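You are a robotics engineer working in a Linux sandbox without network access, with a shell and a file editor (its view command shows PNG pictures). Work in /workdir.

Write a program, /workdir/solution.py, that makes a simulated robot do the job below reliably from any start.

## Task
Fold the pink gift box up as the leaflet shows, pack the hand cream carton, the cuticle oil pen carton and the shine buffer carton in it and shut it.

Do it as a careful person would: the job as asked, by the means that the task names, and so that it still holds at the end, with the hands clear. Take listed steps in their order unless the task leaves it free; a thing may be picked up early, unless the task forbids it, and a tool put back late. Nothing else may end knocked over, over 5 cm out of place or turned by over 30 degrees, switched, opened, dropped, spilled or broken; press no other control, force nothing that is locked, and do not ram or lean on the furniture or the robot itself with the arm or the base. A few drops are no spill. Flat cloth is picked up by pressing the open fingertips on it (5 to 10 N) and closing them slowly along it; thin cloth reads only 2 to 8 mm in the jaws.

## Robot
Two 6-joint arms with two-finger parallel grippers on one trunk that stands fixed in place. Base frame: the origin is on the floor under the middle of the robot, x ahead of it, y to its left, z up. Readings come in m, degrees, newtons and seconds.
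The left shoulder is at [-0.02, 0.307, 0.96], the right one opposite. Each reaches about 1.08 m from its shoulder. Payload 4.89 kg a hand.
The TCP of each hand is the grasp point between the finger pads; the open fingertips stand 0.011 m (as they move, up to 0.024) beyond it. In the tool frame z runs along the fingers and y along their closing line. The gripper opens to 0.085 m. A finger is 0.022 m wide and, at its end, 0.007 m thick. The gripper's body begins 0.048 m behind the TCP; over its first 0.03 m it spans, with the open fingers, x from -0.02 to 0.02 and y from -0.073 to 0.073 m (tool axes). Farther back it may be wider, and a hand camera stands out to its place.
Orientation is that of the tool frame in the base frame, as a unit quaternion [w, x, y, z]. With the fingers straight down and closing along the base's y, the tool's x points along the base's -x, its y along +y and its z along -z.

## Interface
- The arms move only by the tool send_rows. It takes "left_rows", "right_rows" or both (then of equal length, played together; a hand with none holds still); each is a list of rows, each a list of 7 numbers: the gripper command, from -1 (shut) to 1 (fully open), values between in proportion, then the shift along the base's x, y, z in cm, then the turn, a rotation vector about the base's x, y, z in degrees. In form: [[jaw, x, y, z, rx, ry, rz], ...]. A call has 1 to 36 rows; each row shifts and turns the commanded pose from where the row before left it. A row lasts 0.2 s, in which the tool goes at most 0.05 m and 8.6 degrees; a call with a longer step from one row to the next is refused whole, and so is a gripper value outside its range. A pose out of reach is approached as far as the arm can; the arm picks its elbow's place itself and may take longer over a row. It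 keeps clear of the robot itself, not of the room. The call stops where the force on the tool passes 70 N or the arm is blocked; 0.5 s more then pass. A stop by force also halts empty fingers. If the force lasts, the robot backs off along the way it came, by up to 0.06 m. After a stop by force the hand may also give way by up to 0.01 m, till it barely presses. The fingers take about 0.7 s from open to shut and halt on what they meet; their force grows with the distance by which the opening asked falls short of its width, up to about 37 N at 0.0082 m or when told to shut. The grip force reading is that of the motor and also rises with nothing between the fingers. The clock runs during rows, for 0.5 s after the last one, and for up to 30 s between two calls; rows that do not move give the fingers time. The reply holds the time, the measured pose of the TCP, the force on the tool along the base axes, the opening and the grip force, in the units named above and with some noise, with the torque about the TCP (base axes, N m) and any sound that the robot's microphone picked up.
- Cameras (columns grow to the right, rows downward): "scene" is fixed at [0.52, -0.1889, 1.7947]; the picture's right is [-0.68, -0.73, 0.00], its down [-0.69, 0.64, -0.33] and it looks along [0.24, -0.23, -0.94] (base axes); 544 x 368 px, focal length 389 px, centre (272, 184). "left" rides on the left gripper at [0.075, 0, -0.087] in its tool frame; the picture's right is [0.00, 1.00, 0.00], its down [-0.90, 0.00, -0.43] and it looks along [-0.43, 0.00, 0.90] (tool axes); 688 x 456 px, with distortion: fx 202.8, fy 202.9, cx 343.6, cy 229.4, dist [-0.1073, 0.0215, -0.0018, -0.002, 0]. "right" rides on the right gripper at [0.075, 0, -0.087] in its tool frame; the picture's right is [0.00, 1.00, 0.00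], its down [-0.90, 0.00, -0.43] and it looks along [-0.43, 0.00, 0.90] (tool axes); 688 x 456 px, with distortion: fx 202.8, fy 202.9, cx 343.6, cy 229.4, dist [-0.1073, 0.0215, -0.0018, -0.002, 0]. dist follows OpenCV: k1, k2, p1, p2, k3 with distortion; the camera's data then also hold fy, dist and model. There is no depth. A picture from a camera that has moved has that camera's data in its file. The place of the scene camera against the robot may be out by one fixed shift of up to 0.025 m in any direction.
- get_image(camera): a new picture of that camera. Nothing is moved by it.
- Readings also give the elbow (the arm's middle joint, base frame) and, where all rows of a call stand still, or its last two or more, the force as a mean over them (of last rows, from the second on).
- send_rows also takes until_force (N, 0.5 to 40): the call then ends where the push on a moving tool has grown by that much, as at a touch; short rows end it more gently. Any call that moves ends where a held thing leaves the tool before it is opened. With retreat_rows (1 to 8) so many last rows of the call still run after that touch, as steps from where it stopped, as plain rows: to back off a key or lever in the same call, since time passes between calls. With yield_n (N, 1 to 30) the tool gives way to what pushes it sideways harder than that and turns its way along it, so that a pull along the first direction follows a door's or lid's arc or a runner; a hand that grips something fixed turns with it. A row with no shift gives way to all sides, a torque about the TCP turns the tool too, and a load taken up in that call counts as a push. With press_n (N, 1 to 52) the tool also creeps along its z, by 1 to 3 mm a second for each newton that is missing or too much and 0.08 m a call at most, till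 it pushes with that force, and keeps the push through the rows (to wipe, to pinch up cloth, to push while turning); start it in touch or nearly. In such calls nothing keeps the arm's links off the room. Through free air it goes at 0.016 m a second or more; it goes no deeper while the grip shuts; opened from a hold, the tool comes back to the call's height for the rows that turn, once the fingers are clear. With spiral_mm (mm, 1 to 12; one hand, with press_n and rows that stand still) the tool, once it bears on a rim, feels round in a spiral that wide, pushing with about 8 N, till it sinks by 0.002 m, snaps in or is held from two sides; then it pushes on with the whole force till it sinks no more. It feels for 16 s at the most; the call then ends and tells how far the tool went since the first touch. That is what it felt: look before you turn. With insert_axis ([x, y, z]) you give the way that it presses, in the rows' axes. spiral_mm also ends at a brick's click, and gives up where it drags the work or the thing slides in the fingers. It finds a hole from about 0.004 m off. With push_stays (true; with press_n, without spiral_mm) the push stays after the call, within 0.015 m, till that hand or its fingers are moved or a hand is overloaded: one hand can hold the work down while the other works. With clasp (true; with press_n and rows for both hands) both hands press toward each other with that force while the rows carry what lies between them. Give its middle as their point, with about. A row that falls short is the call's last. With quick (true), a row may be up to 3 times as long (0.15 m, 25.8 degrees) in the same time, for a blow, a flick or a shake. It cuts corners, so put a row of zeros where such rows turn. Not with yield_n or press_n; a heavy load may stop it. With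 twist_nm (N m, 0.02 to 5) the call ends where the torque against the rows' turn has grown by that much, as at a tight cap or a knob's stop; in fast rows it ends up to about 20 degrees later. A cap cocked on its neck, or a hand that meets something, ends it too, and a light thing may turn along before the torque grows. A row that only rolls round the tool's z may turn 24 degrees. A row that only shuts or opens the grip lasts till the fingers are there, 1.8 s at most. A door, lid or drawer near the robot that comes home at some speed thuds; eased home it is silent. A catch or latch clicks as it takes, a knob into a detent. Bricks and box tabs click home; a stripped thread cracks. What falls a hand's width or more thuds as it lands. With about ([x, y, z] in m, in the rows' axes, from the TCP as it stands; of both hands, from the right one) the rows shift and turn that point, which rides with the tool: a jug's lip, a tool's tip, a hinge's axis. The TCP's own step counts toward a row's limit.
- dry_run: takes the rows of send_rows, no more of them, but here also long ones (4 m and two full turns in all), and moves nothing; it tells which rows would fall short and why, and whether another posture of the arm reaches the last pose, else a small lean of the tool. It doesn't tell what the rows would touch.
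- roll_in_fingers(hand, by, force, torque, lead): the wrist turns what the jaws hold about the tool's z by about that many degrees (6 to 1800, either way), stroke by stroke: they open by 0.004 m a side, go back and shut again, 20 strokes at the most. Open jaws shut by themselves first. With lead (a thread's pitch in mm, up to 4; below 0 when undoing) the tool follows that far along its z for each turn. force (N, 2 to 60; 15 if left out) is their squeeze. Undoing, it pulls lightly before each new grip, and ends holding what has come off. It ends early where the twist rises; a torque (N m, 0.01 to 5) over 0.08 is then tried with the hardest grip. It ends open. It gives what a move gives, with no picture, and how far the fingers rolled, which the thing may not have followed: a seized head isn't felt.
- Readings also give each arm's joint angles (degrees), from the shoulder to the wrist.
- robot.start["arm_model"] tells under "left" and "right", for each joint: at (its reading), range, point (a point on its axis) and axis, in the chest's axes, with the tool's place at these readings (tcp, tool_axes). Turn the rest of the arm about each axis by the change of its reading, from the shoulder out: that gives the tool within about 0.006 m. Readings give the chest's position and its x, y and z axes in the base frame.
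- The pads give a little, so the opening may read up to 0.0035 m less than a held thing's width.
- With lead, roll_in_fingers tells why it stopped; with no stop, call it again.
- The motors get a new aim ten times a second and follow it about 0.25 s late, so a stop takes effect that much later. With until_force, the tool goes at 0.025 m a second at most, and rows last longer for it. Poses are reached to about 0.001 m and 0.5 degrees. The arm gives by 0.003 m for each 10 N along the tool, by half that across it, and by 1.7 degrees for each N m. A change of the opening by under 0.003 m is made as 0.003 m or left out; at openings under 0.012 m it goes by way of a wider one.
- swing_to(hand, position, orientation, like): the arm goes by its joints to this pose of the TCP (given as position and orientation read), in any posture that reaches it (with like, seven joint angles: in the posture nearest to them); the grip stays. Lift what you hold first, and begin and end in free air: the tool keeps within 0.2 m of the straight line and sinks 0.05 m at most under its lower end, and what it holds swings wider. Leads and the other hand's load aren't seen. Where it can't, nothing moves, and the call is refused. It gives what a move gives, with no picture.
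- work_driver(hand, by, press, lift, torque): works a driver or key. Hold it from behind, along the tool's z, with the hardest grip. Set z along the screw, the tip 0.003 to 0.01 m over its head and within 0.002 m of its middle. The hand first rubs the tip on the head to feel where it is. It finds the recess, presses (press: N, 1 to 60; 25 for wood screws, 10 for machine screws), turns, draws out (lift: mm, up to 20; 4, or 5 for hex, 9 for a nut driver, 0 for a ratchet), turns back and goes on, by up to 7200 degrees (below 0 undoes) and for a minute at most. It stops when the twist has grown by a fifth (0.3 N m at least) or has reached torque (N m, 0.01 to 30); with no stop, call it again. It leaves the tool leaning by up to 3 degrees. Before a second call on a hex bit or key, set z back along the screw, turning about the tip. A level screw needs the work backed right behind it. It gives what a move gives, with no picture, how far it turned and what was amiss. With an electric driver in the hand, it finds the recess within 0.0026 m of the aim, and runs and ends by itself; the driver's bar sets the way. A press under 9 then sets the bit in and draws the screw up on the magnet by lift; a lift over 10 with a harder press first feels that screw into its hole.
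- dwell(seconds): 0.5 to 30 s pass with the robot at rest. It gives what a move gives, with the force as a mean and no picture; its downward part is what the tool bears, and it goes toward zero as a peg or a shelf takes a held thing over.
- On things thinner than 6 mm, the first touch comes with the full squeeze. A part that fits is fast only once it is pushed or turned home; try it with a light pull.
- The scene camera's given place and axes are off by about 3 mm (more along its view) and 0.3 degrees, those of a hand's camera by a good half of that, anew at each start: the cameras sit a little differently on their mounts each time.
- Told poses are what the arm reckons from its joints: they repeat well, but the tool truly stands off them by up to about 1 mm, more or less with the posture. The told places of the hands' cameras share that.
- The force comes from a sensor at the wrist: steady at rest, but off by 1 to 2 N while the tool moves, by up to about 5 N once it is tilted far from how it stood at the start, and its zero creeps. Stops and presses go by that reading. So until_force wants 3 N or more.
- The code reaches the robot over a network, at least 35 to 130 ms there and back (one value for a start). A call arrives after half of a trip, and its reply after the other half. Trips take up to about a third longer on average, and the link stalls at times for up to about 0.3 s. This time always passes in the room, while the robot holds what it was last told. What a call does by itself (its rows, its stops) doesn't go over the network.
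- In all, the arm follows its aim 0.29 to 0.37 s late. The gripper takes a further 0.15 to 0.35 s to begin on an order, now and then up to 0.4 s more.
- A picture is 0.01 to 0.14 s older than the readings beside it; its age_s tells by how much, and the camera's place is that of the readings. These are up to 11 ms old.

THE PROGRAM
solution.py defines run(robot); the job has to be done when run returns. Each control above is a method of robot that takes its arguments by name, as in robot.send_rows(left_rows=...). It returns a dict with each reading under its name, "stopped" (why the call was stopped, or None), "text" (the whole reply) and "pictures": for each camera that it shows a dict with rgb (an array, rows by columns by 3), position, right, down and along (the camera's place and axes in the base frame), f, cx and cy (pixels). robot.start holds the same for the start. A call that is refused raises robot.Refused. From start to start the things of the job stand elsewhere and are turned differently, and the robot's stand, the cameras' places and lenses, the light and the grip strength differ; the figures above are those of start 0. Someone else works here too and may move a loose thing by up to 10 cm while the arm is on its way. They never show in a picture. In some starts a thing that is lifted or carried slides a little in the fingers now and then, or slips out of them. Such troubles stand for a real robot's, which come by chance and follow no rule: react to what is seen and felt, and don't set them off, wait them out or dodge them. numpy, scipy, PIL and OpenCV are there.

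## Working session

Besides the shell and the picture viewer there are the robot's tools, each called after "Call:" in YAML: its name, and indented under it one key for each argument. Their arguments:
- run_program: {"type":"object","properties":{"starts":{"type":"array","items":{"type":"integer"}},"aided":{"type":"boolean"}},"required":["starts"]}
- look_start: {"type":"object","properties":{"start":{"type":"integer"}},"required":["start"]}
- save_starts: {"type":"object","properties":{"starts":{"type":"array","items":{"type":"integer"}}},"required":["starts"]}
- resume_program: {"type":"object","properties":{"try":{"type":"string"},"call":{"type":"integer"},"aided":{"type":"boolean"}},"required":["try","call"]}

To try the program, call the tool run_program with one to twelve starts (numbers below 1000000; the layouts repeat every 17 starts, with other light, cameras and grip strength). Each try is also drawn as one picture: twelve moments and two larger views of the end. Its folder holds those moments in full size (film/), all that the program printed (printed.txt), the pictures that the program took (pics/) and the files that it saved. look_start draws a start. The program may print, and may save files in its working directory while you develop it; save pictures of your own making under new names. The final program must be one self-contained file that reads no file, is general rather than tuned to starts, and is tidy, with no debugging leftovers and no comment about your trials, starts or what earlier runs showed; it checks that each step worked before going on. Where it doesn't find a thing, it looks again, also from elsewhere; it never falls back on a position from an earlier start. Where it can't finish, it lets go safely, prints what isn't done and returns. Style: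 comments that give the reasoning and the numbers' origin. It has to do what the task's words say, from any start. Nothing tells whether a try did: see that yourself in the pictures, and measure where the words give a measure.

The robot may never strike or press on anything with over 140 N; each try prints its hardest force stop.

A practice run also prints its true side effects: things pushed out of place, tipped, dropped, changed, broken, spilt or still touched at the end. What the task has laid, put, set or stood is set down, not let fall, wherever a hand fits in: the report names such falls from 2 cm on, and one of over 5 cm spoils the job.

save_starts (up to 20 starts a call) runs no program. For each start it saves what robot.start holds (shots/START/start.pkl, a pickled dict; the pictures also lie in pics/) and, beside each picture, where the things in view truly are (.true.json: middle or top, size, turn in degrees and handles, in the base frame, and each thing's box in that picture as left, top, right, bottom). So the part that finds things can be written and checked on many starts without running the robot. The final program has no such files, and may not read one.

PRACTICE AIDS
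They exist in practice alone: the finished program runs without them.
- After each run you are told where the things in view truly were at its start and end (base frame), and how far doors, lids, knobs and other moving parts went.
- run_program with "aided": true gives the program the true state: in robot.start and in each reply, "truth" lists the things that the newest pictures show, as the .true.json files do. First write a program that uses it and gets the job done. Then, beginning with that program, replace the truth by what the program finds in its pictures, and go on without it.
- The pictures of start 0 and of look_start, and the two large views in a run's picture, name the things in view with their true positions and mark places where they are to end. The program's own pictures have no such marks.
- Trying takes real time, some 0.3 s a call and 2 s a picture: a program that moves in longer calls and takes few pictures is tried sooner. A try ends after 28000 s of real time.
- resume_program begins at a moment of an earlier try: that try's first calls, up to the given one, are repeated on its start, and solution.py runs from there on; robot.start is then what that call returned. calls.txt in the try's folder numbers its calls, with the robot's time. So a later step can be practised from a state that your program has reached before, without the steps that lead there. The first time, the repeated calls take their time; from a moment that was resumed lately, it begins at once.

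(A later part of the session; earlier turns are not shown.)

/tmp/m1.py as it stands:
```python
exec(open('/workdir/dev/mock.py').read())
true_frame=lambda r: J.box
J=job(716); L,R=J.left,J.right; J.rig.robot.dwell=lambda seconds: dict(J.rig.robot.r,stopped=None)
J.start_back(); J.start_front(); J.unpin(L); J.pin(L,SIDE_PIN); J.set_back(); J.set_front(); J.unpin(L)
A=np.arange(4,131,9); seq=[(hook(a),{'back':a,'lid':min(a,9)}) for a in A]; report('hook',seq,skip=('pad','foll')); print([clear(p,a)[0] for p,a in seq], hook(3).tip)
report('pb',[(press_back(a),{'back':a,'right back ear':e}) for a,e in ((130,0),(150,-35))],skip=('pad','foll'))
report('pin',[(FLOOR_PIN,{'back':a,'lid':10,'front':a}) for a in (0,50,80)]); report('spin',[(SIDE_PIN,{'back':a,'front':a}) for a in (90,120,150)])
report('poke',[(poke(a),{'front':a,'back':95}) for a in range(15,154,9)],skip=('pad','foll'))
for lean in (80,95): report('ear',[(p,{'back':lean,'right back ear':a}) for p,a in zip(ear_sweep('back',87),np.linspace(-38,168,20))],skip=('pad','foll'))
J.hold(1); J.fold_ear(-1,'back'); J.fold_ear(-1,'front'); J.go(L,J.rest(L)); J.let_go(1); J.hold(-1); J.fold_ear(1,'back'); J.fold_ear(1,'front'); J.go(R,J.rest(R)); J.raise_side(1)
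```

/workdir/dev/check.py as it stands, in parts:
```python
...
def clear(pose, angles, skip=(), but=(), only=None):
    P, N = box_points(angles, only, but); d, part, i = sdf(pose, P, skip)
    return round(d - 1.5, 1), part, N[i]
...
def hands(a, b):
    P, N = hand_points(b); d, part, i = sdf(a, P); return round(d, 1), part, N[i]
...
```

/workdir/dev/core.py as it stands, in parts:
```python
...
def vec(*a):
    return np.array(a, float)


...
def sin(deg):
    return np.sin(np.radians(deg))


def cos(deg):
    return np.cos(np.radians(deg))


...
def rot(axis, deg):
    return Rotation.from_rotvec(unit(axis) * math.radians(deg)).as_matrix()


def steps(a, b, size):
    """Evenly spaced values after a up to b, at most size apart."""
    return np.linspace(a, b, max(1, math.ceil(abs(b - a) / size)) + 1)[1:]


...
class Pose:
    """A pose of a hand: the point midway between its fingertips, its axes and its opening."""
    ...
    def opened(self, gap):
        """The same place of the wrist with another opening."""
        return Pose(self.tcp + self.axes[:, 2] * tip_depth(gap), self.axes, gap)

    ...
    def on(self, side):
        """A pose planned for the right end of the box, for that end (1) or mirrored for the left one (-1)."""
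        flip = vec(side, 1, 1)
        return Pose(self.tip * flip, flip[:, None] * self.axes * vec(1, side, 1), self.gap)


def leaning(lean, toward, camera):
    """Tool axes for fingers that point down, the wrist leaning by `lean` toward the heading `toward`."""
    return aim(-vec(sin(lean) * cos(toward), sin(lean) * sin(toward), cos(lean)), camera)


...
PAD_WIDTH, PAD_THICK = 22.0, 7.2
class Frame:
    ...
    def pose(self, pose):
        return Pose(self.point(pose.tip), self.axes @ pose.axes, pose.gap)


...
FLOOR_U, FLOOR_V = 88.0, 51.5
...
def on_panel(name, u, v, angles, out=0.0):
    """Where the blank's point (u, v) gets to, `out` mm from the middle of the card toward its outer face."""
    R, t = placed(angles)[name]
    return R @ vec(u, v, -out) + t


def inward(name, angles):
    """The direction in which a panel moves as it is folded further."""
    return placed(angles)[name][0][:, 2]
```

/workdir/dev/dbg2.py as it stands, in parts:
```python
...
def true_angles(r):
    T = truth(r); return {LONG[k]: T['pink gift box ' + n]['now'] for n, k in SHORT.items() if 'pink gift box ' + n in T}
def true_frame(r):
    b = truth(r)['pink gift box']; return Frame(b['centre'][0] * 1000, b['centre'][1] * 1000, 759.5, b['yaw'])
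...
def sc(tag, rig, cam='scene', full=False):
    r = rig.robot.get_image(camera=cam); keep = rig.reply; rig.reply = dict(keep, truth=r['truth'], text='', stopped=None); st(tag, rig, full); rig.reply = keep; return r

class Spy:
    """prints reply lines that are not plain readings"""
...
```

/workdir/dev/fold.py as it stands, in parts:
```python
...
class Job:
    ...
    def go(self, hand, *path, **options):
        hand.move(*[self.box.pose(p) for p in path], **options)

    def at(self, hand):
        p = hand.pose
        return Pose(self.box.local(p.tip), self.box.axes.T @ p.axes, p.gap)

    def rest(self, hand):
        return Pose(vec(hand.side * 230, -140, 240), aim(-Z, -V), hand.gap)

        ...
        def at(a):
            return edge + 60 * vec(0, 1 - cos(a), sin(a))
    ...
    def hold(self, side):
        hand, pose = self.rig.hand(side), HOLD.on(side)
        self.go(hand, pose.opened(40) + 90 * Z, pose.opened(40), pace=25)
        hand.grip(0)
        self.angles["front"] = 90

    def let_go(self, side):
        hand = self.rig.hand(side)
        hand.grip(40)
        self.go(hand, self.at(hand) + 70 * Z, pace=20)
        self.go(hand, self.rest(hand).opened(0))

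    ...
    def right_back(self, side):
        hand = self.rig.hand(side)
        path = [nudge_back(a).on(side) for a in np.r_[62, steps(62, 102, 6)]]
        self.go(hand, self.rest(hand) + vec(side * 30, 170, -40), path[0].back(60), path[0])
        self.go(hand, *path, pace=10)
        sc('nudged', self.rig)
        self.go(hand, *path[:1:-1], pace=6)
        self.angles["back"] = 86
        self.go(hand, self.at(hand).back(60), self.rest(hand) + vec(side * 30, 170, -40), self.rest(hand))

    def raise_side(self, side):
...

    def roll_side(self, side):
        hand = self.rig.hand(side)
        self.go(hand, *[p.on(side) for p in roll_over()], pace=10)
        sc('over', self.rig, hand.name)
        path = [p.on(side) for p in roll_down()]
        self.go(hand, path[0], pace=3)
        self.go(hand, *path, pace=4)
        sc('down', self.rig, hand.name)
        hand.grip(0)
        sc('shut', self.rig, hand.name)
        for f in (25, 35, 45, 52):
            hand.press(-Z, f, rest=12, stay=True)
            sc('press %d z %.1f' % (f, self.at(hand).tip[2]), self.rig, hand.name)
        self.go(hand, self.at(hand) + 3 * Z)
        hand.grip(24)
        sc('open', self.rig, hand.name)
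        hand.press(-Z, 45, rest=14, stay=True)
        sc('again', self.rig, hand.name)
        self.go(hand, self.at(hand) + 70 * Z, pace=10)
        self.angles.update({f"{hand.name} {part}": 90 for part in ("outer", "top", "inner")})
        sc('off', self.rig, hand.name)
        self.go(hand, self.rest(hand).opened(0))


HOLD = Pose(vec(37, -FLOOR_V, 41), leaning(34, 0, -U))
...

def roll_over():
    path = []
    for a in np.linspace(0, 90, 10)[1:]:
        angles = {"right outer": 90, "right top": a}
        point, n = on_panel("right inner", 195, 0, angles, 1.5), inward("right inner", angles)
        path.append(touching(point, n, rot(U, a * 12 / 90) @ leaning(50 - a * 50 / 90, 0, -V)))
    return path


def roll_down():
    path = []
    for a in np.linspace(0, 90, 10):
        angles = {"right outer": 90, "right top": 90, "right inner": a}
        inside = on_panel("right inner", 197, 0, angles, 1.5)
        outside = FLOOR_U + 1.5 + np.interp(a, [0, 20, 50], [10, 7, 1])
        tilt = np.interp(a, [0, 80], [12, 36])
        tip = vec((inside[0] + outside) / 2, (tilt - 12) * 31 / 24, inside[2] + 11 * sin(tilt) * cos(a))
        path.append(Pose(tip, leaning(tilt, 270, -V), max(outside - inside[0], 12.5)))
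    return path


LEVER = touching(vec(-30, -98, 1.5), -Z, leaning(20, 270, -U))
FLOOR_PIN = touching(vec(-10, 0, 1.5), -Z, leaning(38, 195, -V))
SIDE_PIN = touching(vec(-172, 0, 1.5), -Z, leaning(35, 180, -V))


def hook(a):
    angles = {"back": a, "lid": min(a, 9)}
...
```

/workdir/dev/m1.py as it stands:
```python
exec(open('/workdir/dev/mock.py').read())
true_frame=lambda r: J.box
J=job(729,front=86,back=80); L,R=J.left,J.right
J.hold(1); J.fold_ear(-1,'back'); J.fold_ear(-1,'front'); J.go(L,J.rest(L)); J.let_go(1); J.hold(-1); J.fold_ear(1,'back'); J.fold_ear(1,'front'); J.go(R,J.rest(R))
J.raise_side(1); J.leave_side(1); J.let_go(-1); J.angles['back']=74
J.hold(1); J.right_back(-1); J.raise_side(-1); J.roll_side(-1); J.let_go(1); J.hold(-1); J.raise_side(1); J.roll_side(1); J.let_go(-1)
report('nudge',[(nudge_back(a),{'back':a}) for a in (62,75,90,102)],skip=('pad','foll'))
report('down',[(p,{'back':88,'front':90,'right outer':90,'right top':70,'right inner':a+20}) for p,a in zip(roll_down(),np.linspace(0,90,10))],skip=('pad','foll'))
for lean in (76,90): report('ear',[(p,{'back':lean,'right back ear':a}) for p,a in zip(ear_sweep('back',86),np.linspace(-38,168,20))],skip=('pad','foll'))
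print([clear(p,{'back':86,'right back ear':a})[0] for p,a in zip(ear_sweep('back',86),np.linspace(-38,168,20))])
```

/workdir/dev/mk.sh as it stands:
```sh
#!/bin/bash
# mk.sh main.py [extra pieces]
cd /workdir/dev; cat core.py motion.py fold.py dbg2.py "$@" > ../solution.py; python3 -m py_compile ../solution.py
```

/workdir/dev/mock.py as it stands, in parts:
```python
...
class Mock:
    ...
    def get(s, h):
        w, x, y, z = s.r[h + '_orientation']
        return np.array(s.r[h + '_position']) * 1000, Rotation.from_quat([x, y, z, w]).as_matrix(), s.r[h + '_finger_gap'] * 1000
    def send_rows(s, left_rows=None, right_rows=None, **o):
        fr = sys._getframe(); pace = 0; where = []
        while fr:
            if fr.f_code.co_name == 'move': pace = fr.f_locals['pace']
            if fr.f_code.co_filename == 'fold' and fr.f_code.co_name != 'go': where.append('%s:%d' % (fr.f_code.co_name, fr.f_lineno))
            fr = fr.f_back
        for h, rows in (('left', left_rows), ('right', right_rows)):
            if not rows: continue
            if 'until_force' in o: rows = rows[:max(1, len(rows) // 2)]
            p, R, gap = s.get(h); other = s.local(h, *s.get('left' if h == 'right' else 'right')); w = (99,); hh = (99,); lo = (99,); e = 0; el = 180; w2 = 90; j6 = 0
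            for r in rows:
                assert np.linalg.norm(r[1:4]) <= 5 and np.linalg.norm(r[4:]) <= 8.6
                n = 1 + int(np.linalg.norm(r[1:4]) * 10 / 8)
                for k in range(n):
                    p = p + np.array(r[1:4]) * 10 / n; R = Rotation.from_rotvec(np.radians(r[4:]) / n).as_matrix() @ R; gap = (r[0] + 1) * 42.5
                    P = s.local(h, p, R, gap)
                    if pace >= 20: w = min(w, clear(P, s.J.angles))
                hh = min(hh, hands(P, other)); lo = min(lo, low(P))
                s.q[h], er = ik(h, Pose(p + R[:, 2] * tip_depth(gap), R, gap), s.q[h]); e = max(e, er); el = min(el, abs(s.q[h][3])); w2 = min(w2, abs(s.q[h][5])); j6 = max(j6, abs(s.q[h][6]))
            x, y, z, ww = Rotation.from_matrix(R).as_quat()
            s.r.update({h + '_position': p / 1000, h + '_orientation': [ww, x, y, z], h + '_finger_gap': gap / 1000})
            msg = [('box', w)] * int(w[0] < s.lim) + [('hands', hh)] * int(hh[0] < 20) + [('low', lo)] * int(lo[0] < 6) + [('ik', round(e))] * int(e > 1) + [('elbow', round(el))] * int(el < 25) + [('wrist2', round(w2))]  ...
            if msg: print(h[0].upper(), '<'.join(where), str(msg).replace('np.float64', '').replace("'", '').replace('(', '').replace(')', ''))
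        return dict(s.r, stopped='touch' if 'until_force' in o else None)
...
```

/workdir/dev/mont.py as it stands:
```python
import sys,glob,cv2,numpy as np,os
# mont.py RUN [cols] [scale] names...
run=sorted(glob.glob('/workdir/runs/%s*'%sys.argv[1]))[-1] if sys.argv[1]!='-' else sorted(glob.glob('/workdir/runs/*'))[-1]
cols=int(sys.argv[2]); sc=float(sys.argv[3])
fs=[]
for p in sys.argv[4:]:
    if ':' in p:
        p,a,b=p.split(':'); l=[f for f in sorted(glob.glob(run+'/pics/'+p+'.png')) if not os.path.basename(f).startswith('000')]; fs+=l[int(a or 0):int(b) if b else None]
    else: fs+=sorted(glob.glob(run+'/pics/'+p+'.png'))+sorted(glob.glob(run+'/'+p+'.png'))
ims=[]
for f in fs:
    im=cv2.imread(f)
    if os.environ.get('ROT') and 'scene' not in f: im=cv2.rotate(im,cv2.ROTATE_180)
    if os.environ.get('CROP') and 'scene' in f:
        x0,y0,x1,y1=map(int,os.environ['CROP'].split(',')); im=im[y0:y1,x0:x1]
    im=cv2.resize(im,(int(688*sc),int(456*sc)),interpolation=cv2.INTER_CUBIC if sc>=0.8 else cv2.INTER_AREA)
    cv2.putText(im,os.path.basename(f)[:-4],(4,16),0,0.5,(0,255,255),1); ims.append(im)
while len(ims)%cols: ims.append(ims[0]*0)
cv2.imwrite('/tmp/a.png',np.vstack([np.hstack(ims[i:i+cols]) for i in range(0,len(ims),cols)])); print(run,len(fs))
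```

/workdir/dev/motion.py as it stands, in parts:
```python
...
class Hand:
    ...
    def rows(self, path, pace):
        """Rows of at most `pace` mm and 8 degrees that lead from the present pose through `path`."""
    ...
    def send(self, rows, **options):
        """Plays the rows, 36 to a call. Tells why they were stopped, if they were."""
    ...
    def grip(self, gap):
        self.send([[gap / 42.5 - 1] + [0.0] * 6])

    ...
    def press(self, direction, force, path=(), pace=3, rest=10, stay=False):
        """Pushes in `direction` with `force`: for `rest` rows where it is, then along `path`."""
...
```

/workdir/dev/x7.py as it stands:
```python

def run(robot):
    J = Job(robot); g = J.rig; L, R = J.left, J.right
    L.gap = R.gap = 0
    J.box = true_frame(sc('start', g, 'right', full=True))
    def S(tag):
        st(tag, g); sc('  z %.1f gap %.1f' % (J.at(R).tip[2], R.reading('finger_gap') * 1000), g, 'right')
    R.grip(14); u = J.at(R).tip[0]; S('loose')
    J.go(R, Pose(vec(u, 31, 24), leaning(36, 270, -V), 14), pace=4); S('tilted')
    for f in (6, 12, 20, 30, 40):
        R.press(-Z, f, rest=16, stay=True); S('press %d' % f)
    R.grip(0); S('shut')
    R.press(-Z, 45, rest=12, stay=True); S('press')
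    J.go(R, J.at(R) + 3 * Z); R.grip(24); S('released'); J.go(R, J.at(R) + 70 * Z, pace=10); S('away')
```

Call:
resume_program:
  try: "027_start10"
  call: 71
  aided: true

```text
start 10: the program crashed; ended at 334 s after 64 calls; force stops 0; side effects: gift front is still touched; picture: runs/030_start10/film.png
truly, at the start (base frame, m): pink gift box middle [0.734, -0.215, 0.759], turned -91.0 degrees; hand cream carton middle [0.786, 0.14, 0.767], turned 76.0 degrees; pink gift box inside top [0.738, -0.215, 0.761], turned -91.0 degrees; cuticle oil pen carton middle [0.742, -0.612, 0.766], turned 35.0 degrees; shine buffer carton middle [0.876, -0.611, 0.766], turned -82.0 degrees; pink gift box left front ear middle [0.655, -0.107, 0.759], turned to -0.0 degrees (shut 90.0, open 0.0); pink gift box left inner wall middle [0.737, -0.029, 0.759], turned to -0.0 degrees (shut 90.0, open 0.0); pink gift box left wall top middle [0.737, -0.062, 0.759], turned to -0.0 degrees (shut 90.0, open 0.0); pink gift box left outer wall middle [0.736, -0.096, 0.759], turned to 0.0 degrees (shut 90.0, open 0.0); pink gift box front wall middle [0.653, -0.214, 0.759], turned to 0.0 degrees (shut 90.0, open 0.0); pink gift box left back ear middle [0.816, -0.109, 0.759], turned to 0.0 degrees (shut 90.0, open 0.0); pink gift box right inner wall middle [0.732, -0.401, 0.759], turned to -0.0 degrees (shut 90.0, open 0.0); pink gift box right front ear middle [0.652, -0.322, 0.759], turned to -0.0 degrees (shut 90.0, open 0.0); pink gift box right wall top middle [0.732, -0.368, 0.759], turned to -0.0 degrees (shut 90.0, open 0.0); pink gift box right outer wall middle [0.733, -0.334, 0.759], turned to 0.0 degrees (shut 90.0, open 0.0); pink gift box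 back wall middle [0.817, -0.216, 0.759], turned to -0.0 degrees (shut 90.0, open 0.0)
truly, at the end (base frame, m): pink gift box middle [0.729, -0.216, 0.76], turned -86.0 degrees; hand cream carton middle [0.787, 0.14, 0.767], turned 76.0 degrees; pink gift box inside top [0.733, -0.216, 0.762], turned -86.0 degrees; cuticle oil pen carton middle [0.742, -0.612, 0.766], turned 35.0 degrees; shine buffer carton middle [0.876, -0.611, 0.766], turned -82.0 degrees; pink gift box left back ear middle [0.756, -0.129, 0.792], turned to 89.4 degrees (shut 90.0, open 0.0); pink gift box left inner wall middle [0.724, -0.135, 0.793], turned to 102.9 degrees (shut 90.0, open 0.0); pink gift box left outer wall middle [0.723, -0.128, 0.791], turned to 89.7 degrees (shut 90.0, open 0.0); pink gift box left wall top middle [0.724, -0.131, 0.822], turned to 76.2 degrees (shut 90.0, open 0.0); pink gift box left front ear middle [0.694, -0.133, 0.791], turned to 89.5 degrees (shut 90.0, open 0.0); pink gift box right front ear middle [0.707, -0.305, 0.791], turned to 85.3 degrees (shut 90.0, open 0.0); pink gift box front wall middle [0.678, -0.22, 0.792], turned to 88.6 degrees (shut 90.0, open 0.0); pink gift box left lid wing middle [0.788, -0.112, 0.869], turned to 1.4 degrees (shut 90.0, open 0.0); pink gift box right outer wall middle [0.738, -0.329, 0.779], turned to 36.1 degrees (shut 90.0, open 0.0); pink gift box back wall middle [0.785, -0.212, 0.79], turned to 82.6 degrees (shut 90.0, open 0.0); pink gift box right back ear middle [0.769, -0.301, 0.792], turned to 82.1 degrees (shut 90.0, open 0.0)
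truly, parts that move: pink gift box left front ear turns from 90 (shut) to 0 (open) degrees: -0 at the start, -11.1 to 167.3 on the way, 89.5 at the end; pink gift box left inner wall turns from 90 (shut) to 0 (open) degrees: -0 at the start, -0 to 102.9 on the way, 102.9 at the end; pink gift box left wall top turns from 90 (shut) to 0 (open) degrees: -0 at the start, -0.3 to 76.2 on the way, 76.2 at the end; pink gift box left outer wall turns from 90 (shut) to 0 (open) degrees: 0 at the start, 0 to 90.4 on the way, 89.7 at the end; pink gift box front wall turns from 90 (shut) to 0 (open) degrees: 0 at the start, 0 to 141.8 on the way, 88.6 at the end; pink gift box left back ear turns from 90 (shut) to 0 (open) degrees: 0 at the start, -25.9 to 159.1 on the way, 89.4 at the end; pink gift box right inner wall turns from 90 (shut) to 0 (open) degrees: -0 at the start, -0 to 6.1 on the way, 1.3 at the end; pink gift box right front ear turns from 90 (shut) to 0 (open) degrees: -0 at the start, -11.1 to 164.9 on the way, 85.3 at the end
walls L0,-1,-0 R0,0,1 730,-216,760/-86 t0 F=90 B=86 LID=1 rbe=-12 
held L0,-0,0 R1,-0,0 730,-217,760/-86 t1 B=83 
ear L-2,-1,-1 R2,-1,1 731,-217,760/-86 t1 B=77 lbe=159 lt=1 
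ear L1,0,0 R0,-1,0 730,-217,760/-86 t1 lfe=167 lbe=83 
free L-0,-1,0 R0,0,-1 730,-217,759/-86 t0 lfe=87 lbe=83 lt=1 
ear L-1,-1,0 R0,-2,1 730,-214,760/-86 t1 rbe=158 
ear L-1,-1,-0 R2,-0,0 729,-215,760/-86 t0 rfe=165 rbe=82 
ears L-0,-1,-0 R-0,0,-0 730,-215,760/-86 t1 F=89 B=76 lfe=87 rfe=85 lbe=83 rbe=82 lt=1 
under L-1,-1,-1 R2,-2,0 733,-215,779/-86 t22 F=68 ro=4 rt=2 ri=1 
right up L0,-0,-0 R0,0,-0 730,-216,759/-86 t0 lfe=87 rfe=85 lbe=83 lt=1 ro=39 rt=1 ri=1 
nudged L1,-1,0 R-0,-1,1 729,-216,762/-85 t2 F=92 B=93 LID=7 rfe=87 rbe=88 ro=36 lw=11 
righted L0,-0,-1 R1,-0,1 730,-216,760/-86 t1 F=89 B=86 LID=1 rfe=85 rbe=82 
under L-1,-0,-1 R1,-2,1 733,-217,779/-86 t22 F=68 B=81 lo=3 li=1 
raised L-1,-1,-1 R0,-1,2 729,-216,761/-86 t1 F=89 lfe=89 lbe=88 lo=84 lt=7 li=6 lw=2 
over L-0,0,2 R1,-1,-1 729,-217,760/-86 t1 lfe=90 lbe=90 lo=90 lt=71 li=21 
Traceback (most recent call last):
  File "solution.py", line 541, in run
    J.hold(1); J.right_back(-1); sc('righted', g); J.raise_side(-1); sc('raised', g); J.roll_side(-1); J.let_go(1); look('left done')
                                                                                      ~~~~~~~~~~~^^^^
  File "solution.py", line 405, in roll_side
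    self.go(hand, *path, pace=4)
    ~~~~~~~^^^^^^^^^^^^^^^^^^^^^
  File "solution.py", line 267, in go
    hand.move(*[self.box.pose(p) for p in path], **options)
    ~~~~~~~~~^^^^^^^^^^^^^^^^^^^^^^^^^^^^^^^^^^^^^^^^^^^^^^
  File "solution.py", line 228, in move
    raise Trouble(f"the {self.name} hand was stopped: {stopped}")
<run_path>.Trouble: the left hand was stopped: stopped in row 19 (left hand): the held thing left the tool; the commanded pose is now the measured one
```

```bash
cd /workdir && tail -3 runs/030_start10/calls.txt; python3 - <<'E'
s=open('dev/fold.py').read()
s=s.replace("""        self.go(hand, *path, pace=4)
        sc('down', self.rig, hand.name)
""","""        try:
            self.go(hand, *path, pace=4)
        except Trouble as trouble:
            print(trouble)
        self.finish_side(side)

    def finish_side(self, side):
        hand = self.rig.hand(side)
        self.go(hand, roll_down()[-1].on(side), pace=4)
        sc('down', self.rig, hand.name)
""").replace("steps(62, 102, 6)","steps(62, 98, 6)")
open('dev/fold.py','w').write(s)
open('dev/x7.py','w').write('''
def run(robot):
    robot = Spy(robot); J = Job(robot); g = J.rig; L, R = J.left, J.right
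    R.gap = 0; L.gap = 12.5; print(robot.start['text'])
    def look(tag):
        r = sc(tag, g, full=True); J.box = true_frame(r); J.angles.update(true_angles(r))
    J.angles = {'front': 86, 'back': 86, 'right outer': 38}; look('walls')
    J.finish_side(-1); J.let_go(1); look('left done')
    J.hold(-1); J.raise_side(1); J.roll_side(1); J.let_go(-1); look('body'); sc('', g, 'left'); sc('', g, 'right')
''')
E
dev/mk.sh x7.py
```

```text
133 327.0 s get_image
134 329.7 s send_rows
135 334.5 s send_rows
```

Call:
resume_program:
  try: "030_start10"
  call: 135
  aided: true

```text
start 10: the program crashed; ended at 395 s after 35 calls; force stops 2, the hardest at 74 N; side effects: gift front is still touched; gift right inner is still touched; picture: runs/031_start10/film.png
truly, at the start (base frame, m): pink gift box middle [0.734, -0.215, 0.759], turned -91.0 degrees; hand cream carton middle [0.786, 0.14, 0.767], turned 76.0 degrees; pink gift box inside top [0.738, -0.215, 0.761], turned -91.0 degrees; cuticle oil pen carton middle [0.742, -0.612, 0.766], turned 35.0 degrees; shine buffer carton middle [0.876, -0.611, 0.766], turned -82.0 degrees; pink gift box left front ear middle [0.655, -0.107, 0.759], turned to -0.0 degrees (shut 90.0, open 0.0); pink gift box left inner wall middle [0.737, -0.029, 0.759], turned to -0.0 degrees (shut 90.0, open 0.0); pink gift box left wall top middle [0.737, -0.062, 0.759], turned to -0.0 degrees (shut 90.0, open 0.0); pink gift box left outer wall middle [0.736, -0.096, 0.759], turned to 0.0 degrees (shut 90.0, open 0.0); pink gift box front wall middle [0.653, -0.214, 0.759], turned to 0.0 degrees (shut 90.0, open 0.0); pink gift box left back ear middle [0.816, -0.109, 0.759], turned to 0.0 degrees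 (shut 90.0, open 0.0); pink gift box right inner wall middle [0.732, -0.401, 0.759], turned to -0.0 degrees (shut 90.0, open 0.0); pink gift box right front ear middle [0.652, -0.322, 0.759], turned to -0.0 degrees (shut 90.0, open 0.0); pink gift box right wall top middle [0.732, -0.368, 0.759], turned to -0.0 degrees (shut 90.0, open 0.0); pink gift box right outer wall middle [0.733, -0.334, 0.759], turned to 0.0 degrees (shut 90.0, open 0.0); pink gift box back wall middle [0.817, -0.216, 0.759], turned to -0.0 degrees (shut 90.0, open 0.0)
truly, at the end (base frame, m): pink gift box middle [0.732, -0.21, 0.76], turned -85.0 degrees; hand cream carton middle [0.787, 0.14, 0.767], turned 76.0 degrees; pink gift box inside top [0.736, -0.21, 0.761], turned -85.0 degrees; cuticle oil pen carton middle [0.742, -0.612, 0.766], turned 35.0 degrees; shine buffer carton middle [0.876, -0.611, 0.766], turned -82.0 degrees; pink gift box right inner wall middle [0.742, -0.326, 0.795], turned to 5.8 degrees (shut 90.0, open 0.0); pink gift box right back ear middle [0.768, -0.295, 0.788], turned to 83.0 degrees (shut 90.0, open 0.0); pink gift box left front ear middle [0.696, -0.128, 0.789], turned to 89.4 degrees (shut 90.0, open 0.0); pink gift box right front ear middle [0.71, -0.299, 0.789], turned to 85.3 degrees (shut 90.0, open 0.0); pink gift box front wall middle [0.68, -0.214, 0.79], turned to 89.7 degrees (shut 90.0, open 0.0); pink gift box right lid wing middle [0.791, -0.305, 0.87], turned to 0.0 degrees (shut 90.0, open 0.0); pink gift box left wall top middle [0.725, -0.125, 0.82], turned to 94.2 degrees (shut 90.0, open 0.0); pink gift box left inner wall middle [0.725, -0.129, 0.79], turned to 85.1 degrees (shut 90.0, open 0.0); pink gift box right outer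 wall middle [0.742, -0.328, 0.767], turned to 14.9 degrees (shut 90.0, open 0.0); pink gift box left outer wall middle [0.725, -0.122, 0.79], turned to 89.6 degrees (shut 90.0, open 0.0); pink gift box right wall top middle [0.744, -0.354, 0.777], turned to 127.8 degrees (shut 90.0, open 0.0)
truly, parts that move: pink gift box left front ear turns from 90 (shut) to 0 (open) degrees: -0 at the start, -1 to 167.3 on the way, 89.4 at the end; pink gift box left inner wall turns from 90 (shut) to 0 (open) degrees: -0 at the start, -0 to 103.8 on the way, 85.1 at the end; pink gift box left wall top turns from 90 (shut) to 0 (open) degrees: -0 at the start, -0.2 to 94.7 on the way, 94.2 at the end; pink gift box left outer wall turns from 90 (shut) to 0 (open) degrees: 0 at the start, 0 to 90.4 on the way, 89.6 at the end; pink gift box front wall turns from 90 (shut) to 0 (open) degrees: 0 at the start, 0 to 91.8 on the way, 89.7 at the end; pink gift box left back ear turns from 90 (shut) to 0 (open) degrees: 0 at the start, -12 to 159.1 on the way, 89.4 at the end; pink gift box right inner wall turns from 90 (shut) to 0 (open) degrees: -0 at the start, -2.3 to 12.1 on the way, 5.8 at the end; pink gift box right front ear turns from 90 (shut) to 0 (open) degrees: -0 at the start, -1 to 164.9 on the way, 85.3 at the end
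1.3119]
left joints allow a turn about the tool's z of: [210.0, -140.0]
chest position: [0.0001, 0.0001, 0.9601]
chest axes: [[1.0, 0.0, 0.0], [0.0, 1.0, 0.0], [0.0, 0.0, 1.0]]
stopped in row 19 (left hand): the held thing left the tool; the commanded pose is now the measured one
walls L-1,-1,-1 R2,-1,0 729,-216,760/-86 t1 F=89 B=83 lfe=90 rfe=85 lbe=89 rbe=82 lo=90 lt=76 li=103 ro=36 lw=1 
down L-1,-1,-1 R2,-1,1 729,-216,761/-86 t1 
shut L-1,1,-1 R1,-2,1 729,-217,761/-86 t1 
press 25 z 19.9 L-5,5,25 R2,-3,-2 730,-217,761/-86 t1 lt=78 
  >> heard: click
press 35 z 18.9 L-5,5,34 R2,-3,-3 730,-218,761/-86 t1 B=87 lt=84 li=96 
press 45 z 11.5 L-3,6,45 R3,-4,-3 lt=92 li=88 
press 52 z 10.7 L-4,7,52 R3,-4,-2 lt=95 li=86 
open L-2,-1,1 R2,-1,0 730,-217,761/-86 t1 B=88 lt=94 
again L-7,3,44 R4,-2,-2 730,-217,760/-86 t1 
off L-1,-1,-1 R1,-0,0 729,-216,760/-86 t1 
left done L-0,-0,-1 R0,-0,-0 729,-212,759/-86 t0 lfe=89 rfe=85 lo=90 lt=94 li=85 ro=35 ri=1 
over L-1,-1,-0 R0,0,2 729,-212,760/-86 t0 F=90 LID=-1 rfe=90 rbe=90 ro=90 rt=77 ri=12 
  >> stops so far: 1, the hardest at 74 N
the right hand was stopped: stopped in row 15 (right hand): the force on the tool passed its limit at 74 N (the readings are from after the stop); the commanded pose is now the measured one
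  >> stops so far: 2, the hardest at 74 N
Traceback (most recent call last):
  File "solution.py", line 544, in run
    J.hold(-1); J.raise_side(1); J.roll_side(1); J.let_go(-1); look('body'); sc('', g, 'left'); sc('', g, 'right')
                                 ~~~~~~~~~~~^^^
  File "solution.py", line 409, in roll_side
    self.finish_side(side)
    ~~~~~~~~~~~~~~~~^^^^^^
  File "solution.py", line 413, in finish_side
    self.go(hand, roll_down()[-1].on(side), pace=4)
    ~~~~~~~^^^^^^^^^^^^^^^^^^^^^^^^^^^^^^^^^^^^^^^^
  File "solution.py", line 267, in go
    hand.move(*[self.box.pose(p) for p in path], **options)
    ~~~~~~~~~^^^^^^^^^^^^^^^^^^^^^^^^^^^^^^^^^^^^^^^^^^^^^^
  File "solution.py", line 228, in move
    raise Trouble(f"the {self.name} hand was stopped: {stopped}")
<run_path>.Trouble: the right hand was stopped: stopped in row 11 (right hand): the force on the tool passed its limit at 73 N (the readings are from after the stop); the commanded pose is now the measured one
```

```bash
cd /workdir
grep get_image runs/031_start10/calls.txt | tail -6 | tr '\n' ';'; python3 - <<'E'
s=open('dev/fold.py').read()
a=s.index("def roll_over"); b=s.index("LEVER =")
s=s[:a]+'''def roll_over():
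    path = []
    for a in np.linspace(0, 90, 10)[1:]:
        angles = {"right outer": 90, "right top": a}
        point, n = on_panel("right inner", 197, 0, angles, 1.5), inward("right inner", angles)
        axes, gap = rot(U, a * 12 / 90) @ leaning(50 - a * 35 / 90, 0, -V), np.interp(a, [0, 60], [0, 72])
        across = axes[:, 1] * np.sign(axes[0, 1])
        x, y, _ = abs(n @ axes)
        finger = point - n * (x * PAD_WIDTH / 2 + y * PAD_THICK / 2)
        path.append(Pose(finger + across * (gap + PAD_THICK) / 2, axes, gap))
    return path


def roll_down():
    path = []
    for a in np.linspace(0, 90, 13)[1:]:
        inside = on_panel("right inner", 197, 0, {"right outer": 90, "right top": 90, "right inner": a}, 1.5)
        width = max(FLOOR_U + 1.5 + np.interp(a, [0, 20, 50], [20, 8, 1]) - inside[0], 12.5)
        lean, tilt = np.interp(a, [0, 45], [15, 0]), np.interp(a, [0, 80], [12, 36])
        axes, gap = rot(U, tilt) @ leaning(lean, 0, -V), width / cos(lean)
        across = axes[:, 1] * np.sign(axes[0, 1])
        finger = inside + vec(0, (tilt - 12) * 31 / 24, 11 * sin(tilt) * cos(a))
        path.append(Pose(finger + across * gap / 2, axes, gap))
    return path


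'''+s[b:]
a=s.index("    def roll_side"); b=s.index("HOLD =")
s=s[:a]+'''    def roll_side(self, side):
        hand = self.rig.hand(side)
        self.go(hand, *[p.on(side) for p in roll_over()], pace=8)
        sc('over', self.rig, hand.name)
        path = [p.on(side) for p in roll_down()]
        for i in range(0, 12, 3):
            print(hand.send(hand.rows([self.box.pose(p) for p in path[i:i + 3]], 4), until_force=25) or '', end='')
            sc('down', self.rig, hand.name)
        hand.grip(0)
        sc('shut', self.rig, hand.name)
        for f in (30, 38, 44):
            hand.press(-Z, f, rest=12, stay=True)
            sc('press %d z %.1f %s' % (f, self.at(hand).tip[2], self.rig.reply.get('heard')), self.rig, hand.name)
        self.go(hand, self.at(hand) + 3 * Z, pace=10)
        hand.grip(24)
        self.go(hand, self.at(hand) + 70 * Z, pace=10)
        self.angles.update({f"{hand.name} {part}": 90 for part in ("outer", "top", "inner")})
        sc('off', self.rig, hand.name)
        self.go(hand, self.rest(hand).opened(0))


'''+s[b:]
open('dev/fold.py','w').write(s)
open('dev/x7.py','w').write('''
def run(robot):
    robot = Spy(robot); J = Job(robot); g = J.rig; L, R = J.left, J.right
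    R.gap = 0; L.gap = 0
    def look(tag):
        r = sc(tag, g, full=True); J.box = true_frame(r); J.angles.update(true_angles(r))
    J.angles = {'front': 86, 'back': 86, 'right outer': 38}; look('left done')
    J.hold(-1); J.raise_side(1); J.roll_side(1); J.let_go(-1); look('body'); sc('', g, 'left'); sc('', g, 'right')
''')
open('dev/m1.py','w').write('''exec(open('/workdir/dev/mock.py').read())
A={'back':88,'front':90,'right outer':90}
print([clear(p,{**A,'right top':a})[:2] for p,a in zip(roll_over(),np.linspace(0,90,10)[1:])], min(hands(p,HOLD.on(-1)) for p in roll_over()+roll_down()))
print([clear(p,{**A,'right top':90,'right inner':a})[:2] for p,a in zip(roll_down(),np.linspace(0,90,13)[1:])])
print(roll_over()[-1].tip,roll_down()[0].tip,roll_down()[0].gap,roll_down()[-1].tip)
''')
E
python3 dev/m1.py | sed 's/np.float64//g'; dev/mk.sh x7.py
```

```text
148 349.8 s get_image;151 353.5 s get_image;153 357.1 s get_image;155 359.3 s get_image;160 368.6 s get_image;167 386.1 s get_image;[((0.0), 'pad1'), ((0.0), 'pad1'), ((0.1), 'pad1'), ((0.1), 'pad1'), ((0.2), 'pad1'), ((0.2), 'pad1'), ((0.4), 'pad1'), ((0.6), 'pad1'), ((0.9), 'pad1')] ((38.7), 'drv1', 'cam')
[((0.7), 'pad1'), ((0.3), 'pad1'), ((0.3), 'pad1'), ((0.3), 'pad1'), ((0.4), 'pad1'), ((0.3), 'pad1'), ((-0.2), 'pad1'), ((-0.3), 'pad1'), ((-0.6), 'pad1'), ((-0.8), 'pad1'), ((-0.4), 'pad1'), ((0.0), 'pad1')]
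[78.25066272  2.13093561 55.67315239] [72.5774857   4.67557485 52.85338173] 66.41943440488785 [85.75 31.   20.  ]
```

Call:
resume_program:
  try: "031_start10"
  call: 160
  aided: true

```text
start 10: the program ran to its end; ended at 418 s after 35 calls; force stops 0; side effects: none; picture: runs/032_start10/film.png
truly, at the start (base frame, m): pink gift box middle [0.734, -0.215, 0.759], turned -91.0 degrees; hand cream carton middle [0.786, 0.14, 0.767], turned 76.0 degrees; pink gift box inside top [0.738, -0.215, 0.761], turned -91.0 degrees; cuticle oil pen carton middle [0.742, -0.612, 0.766], turned 35.0 degrees; shine buffer carton middle [0.876, -0.611, 0.766], turned -82.0 degrees; pink gift box left front ear middle [0.655, -0.107, 0.759], turned to -0.0 degrees (shut 90.0, open 0.0); pink gift box left inner wall middle [0.737, -0.029, 0.759], turned to -0.0 degrees (shut 90.0, open 0.0); pink gift box left wall top middle [0.737, -0.062, 0.759], turned to -0.0 degrees (shut 90.0, open 0.0); pink gift box left outer wall middle [0.736, -0.096, 0.759], turned to 0.0 degrees (shut 90.0, open 0.0); pink gift box front wall middle [0.653, -0.214, 0.759], turned to 0.0 degrees (shut 90.0, open 0.0); pink gift box left back ear middle [0.816, -0.109, 0.759], turned to 0.0 degrees (shut 90.0, open 0.0); pink gift box right inner wall middle [0.732, -0.401, 0.759], turned to -0.0 degrees (shut 90.0, open 0.0); pink gift box right front ear middle [0.652, -0.322, 0.759], turned to -0.0 degrees (shut 90.0, open 0.0); pink gift box right wall top middle [0.732, -0.368, 0.759], turned to -0.0 degrees (shut 90.0, open 0.0); pink gift box right outer wall middle [0.733, -0.334, 0.759], turned to 0.0 degrees (shut 90.0, open 0.0); pink gift box back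 wall middle [0.817, -0.216, 0.759], turned to -0.0 degrees (shut 90.0, open 0.0)
truly, at the end (base frame, m): pink gift box middle [0.729, -0.212, 0.759], turned -86.0 degrees; hand cream carton middle [0.787, 0.14, 0.767], turned 76.0 degrees; pink gift box inside top [0.733, -0.212, 0.761], turned -86.0 degrees; cuticle oil pen carton middle [0.742, -0.612, 0.766], turned 35.0 degrees; shine buffer carton middle [0.876, -0.611, 0.766], turned -82.0 degrees; pink gift box left lid wing middle [0.776, -0.109, 0.87], turned to 0.9 degrees (shut 90.0, open 0.0); pink gift box right lid wing middle [0.79, -0.307, 0.87], turned to 0.0 degrees (shut 90.0, open 0.0); pink gift box left wall top middle [0.723, -0.127, 0.82], turned to 94.1 degrees (shut 90.0, open 0.0); pink gift box right wall top middle [0.735, -0.297, 0.82], turned to 93.2 degrees (shut 90.0, open 0.0); pink gift box left outer wall middle [0.723, -0.124, 0.79], turned to 89.6 degrees (shut 90.0, open 0.0); pink gift box right outer wall middle [0.736, -0.3, 0.79], turned to 89.6 degrees (shut 90.0, open 0.0); pink gift box left inner wall middle [0.724, -0.131, 0.79], turned to 85.2 degrees (shut 90.0, open 0.0); pink gift box right inner wall middle [0.735, -0.293, 0.79], turned to 86.1 degrees (shut 90.0, open 0.0); pink gift box tuck flap middle [0.785, -0.208, 0.947], turned to 1.0 degrees (shut 90.0, open 0.0); pink gift box lid middle [0.783, -0.208, 0.87], turned to -1.1 degrees (shut 90.0, open 0.0); pink gift box front wall middle [0.678, -0.215, 0.79], turned to 89.8 degrees (shut 90.0, open 0.0)
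truly, parts that move: pink gift box left front ear turns from 90 (shut) to 0 (open) degrees: -0 at the start, -0 to 90.1 on the way, 89.4 at the end; pink gift box left inner wall turns from 90 (shut) to 0 (open) degrees: -0 at the start, -0 to 103.8 on the way, 85.2 at the end; pink gift box left wall top turns from 90 (shut) to 0 (open) degrees: -0 at the start, -0 to 94.7 on the way, 94.1 at the end; pink gift box left outer wall turns from 90 (shut) to 0 (open) degrees: 0 at the start, 0 to 90.4 on the way, 89.6 at the end; pink gift box front wall turns from 90 (shut) to 0 (open) degrees: 0 at the start, 0 to 90 on the way, 89.8 at the end; pink gift box left back ear turns from 90 (shut) to 0 (open) degrees: 0 at the start, 0 to 0 on the way, 0 at the end; pink gift box right inner wall turns from 90 (shut) to 0 (open) degrees: -0 at the start, -0 to 109.4 on the way, 86.1 at the end; pink gift box right front ear turns from 90 (shut) to 0 (open) degrees: -0 at the start, -0 to 90 on the way, 89.4 at the end
left done L-0,-0,-0 R0,0,-1 729,-212,759/-86 t0 lfe=89 rfe=85 lo=90 lt=94 li=85 ro=35 ri=1 
over L-1,-1,-0 R0,-1,2 729,-212,760/-86 t0 F=90 rfe=90 rbe=90 ro=90 rt=77 ri=12 
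down L-1,-1,-0 R-1,-1,2 rt=99 ri=10 
down L-0,-2,-0 R-0,0,2 729,-212,759/-86 t0 ri=33 
down L-0,-2,-0 R-1,1,1 ri=58 
down L1,-4,-0 R-6,2,10 730,-212,759/-86 t0 rt=70 ri=107 
shut L2,-3,-0 R-6,2,10 ri=109 
press 30 z 22.5 None L3,-4,-0 R-9,2,30 731,-212,759/-86 t0 rt=76 ri=104 
  >> heard: click
press 38 z 19.5 click L4,-5,0 R-10,1,36 731,-212,760/-86 t0 rt=89 ri=92 
press 44 z 11.2 None L3,-5,-0 R-4,2,44 rt=94 ri=86 
off L-1,-1,-0 R-1,-1,-1 730,-212,760/-86 t0 rt=93 
body L0,-0,0 R-0,0,-1 729,-212,759/-86 t0 lfe=89 rfe=89 lo=90 lt=94 li=85 ro=90 rt=93 ri=86 
 L0,-0,0 R-0,0,-1 LID=-1 
 L0,-0,0 R-0,0,-1
```

```bash
cd /workdir
tail -2 runs/032_start10/calls.txt; CROP=150,120,330,300 python3 dev/mont.py 032 3 0.7 '*scene:-1:' '*left:-1:' '*right:-1:'
```

```text
194 417.6 s get_image
195 417.6 s get_image
/workdir/runs/032_start10 3
```

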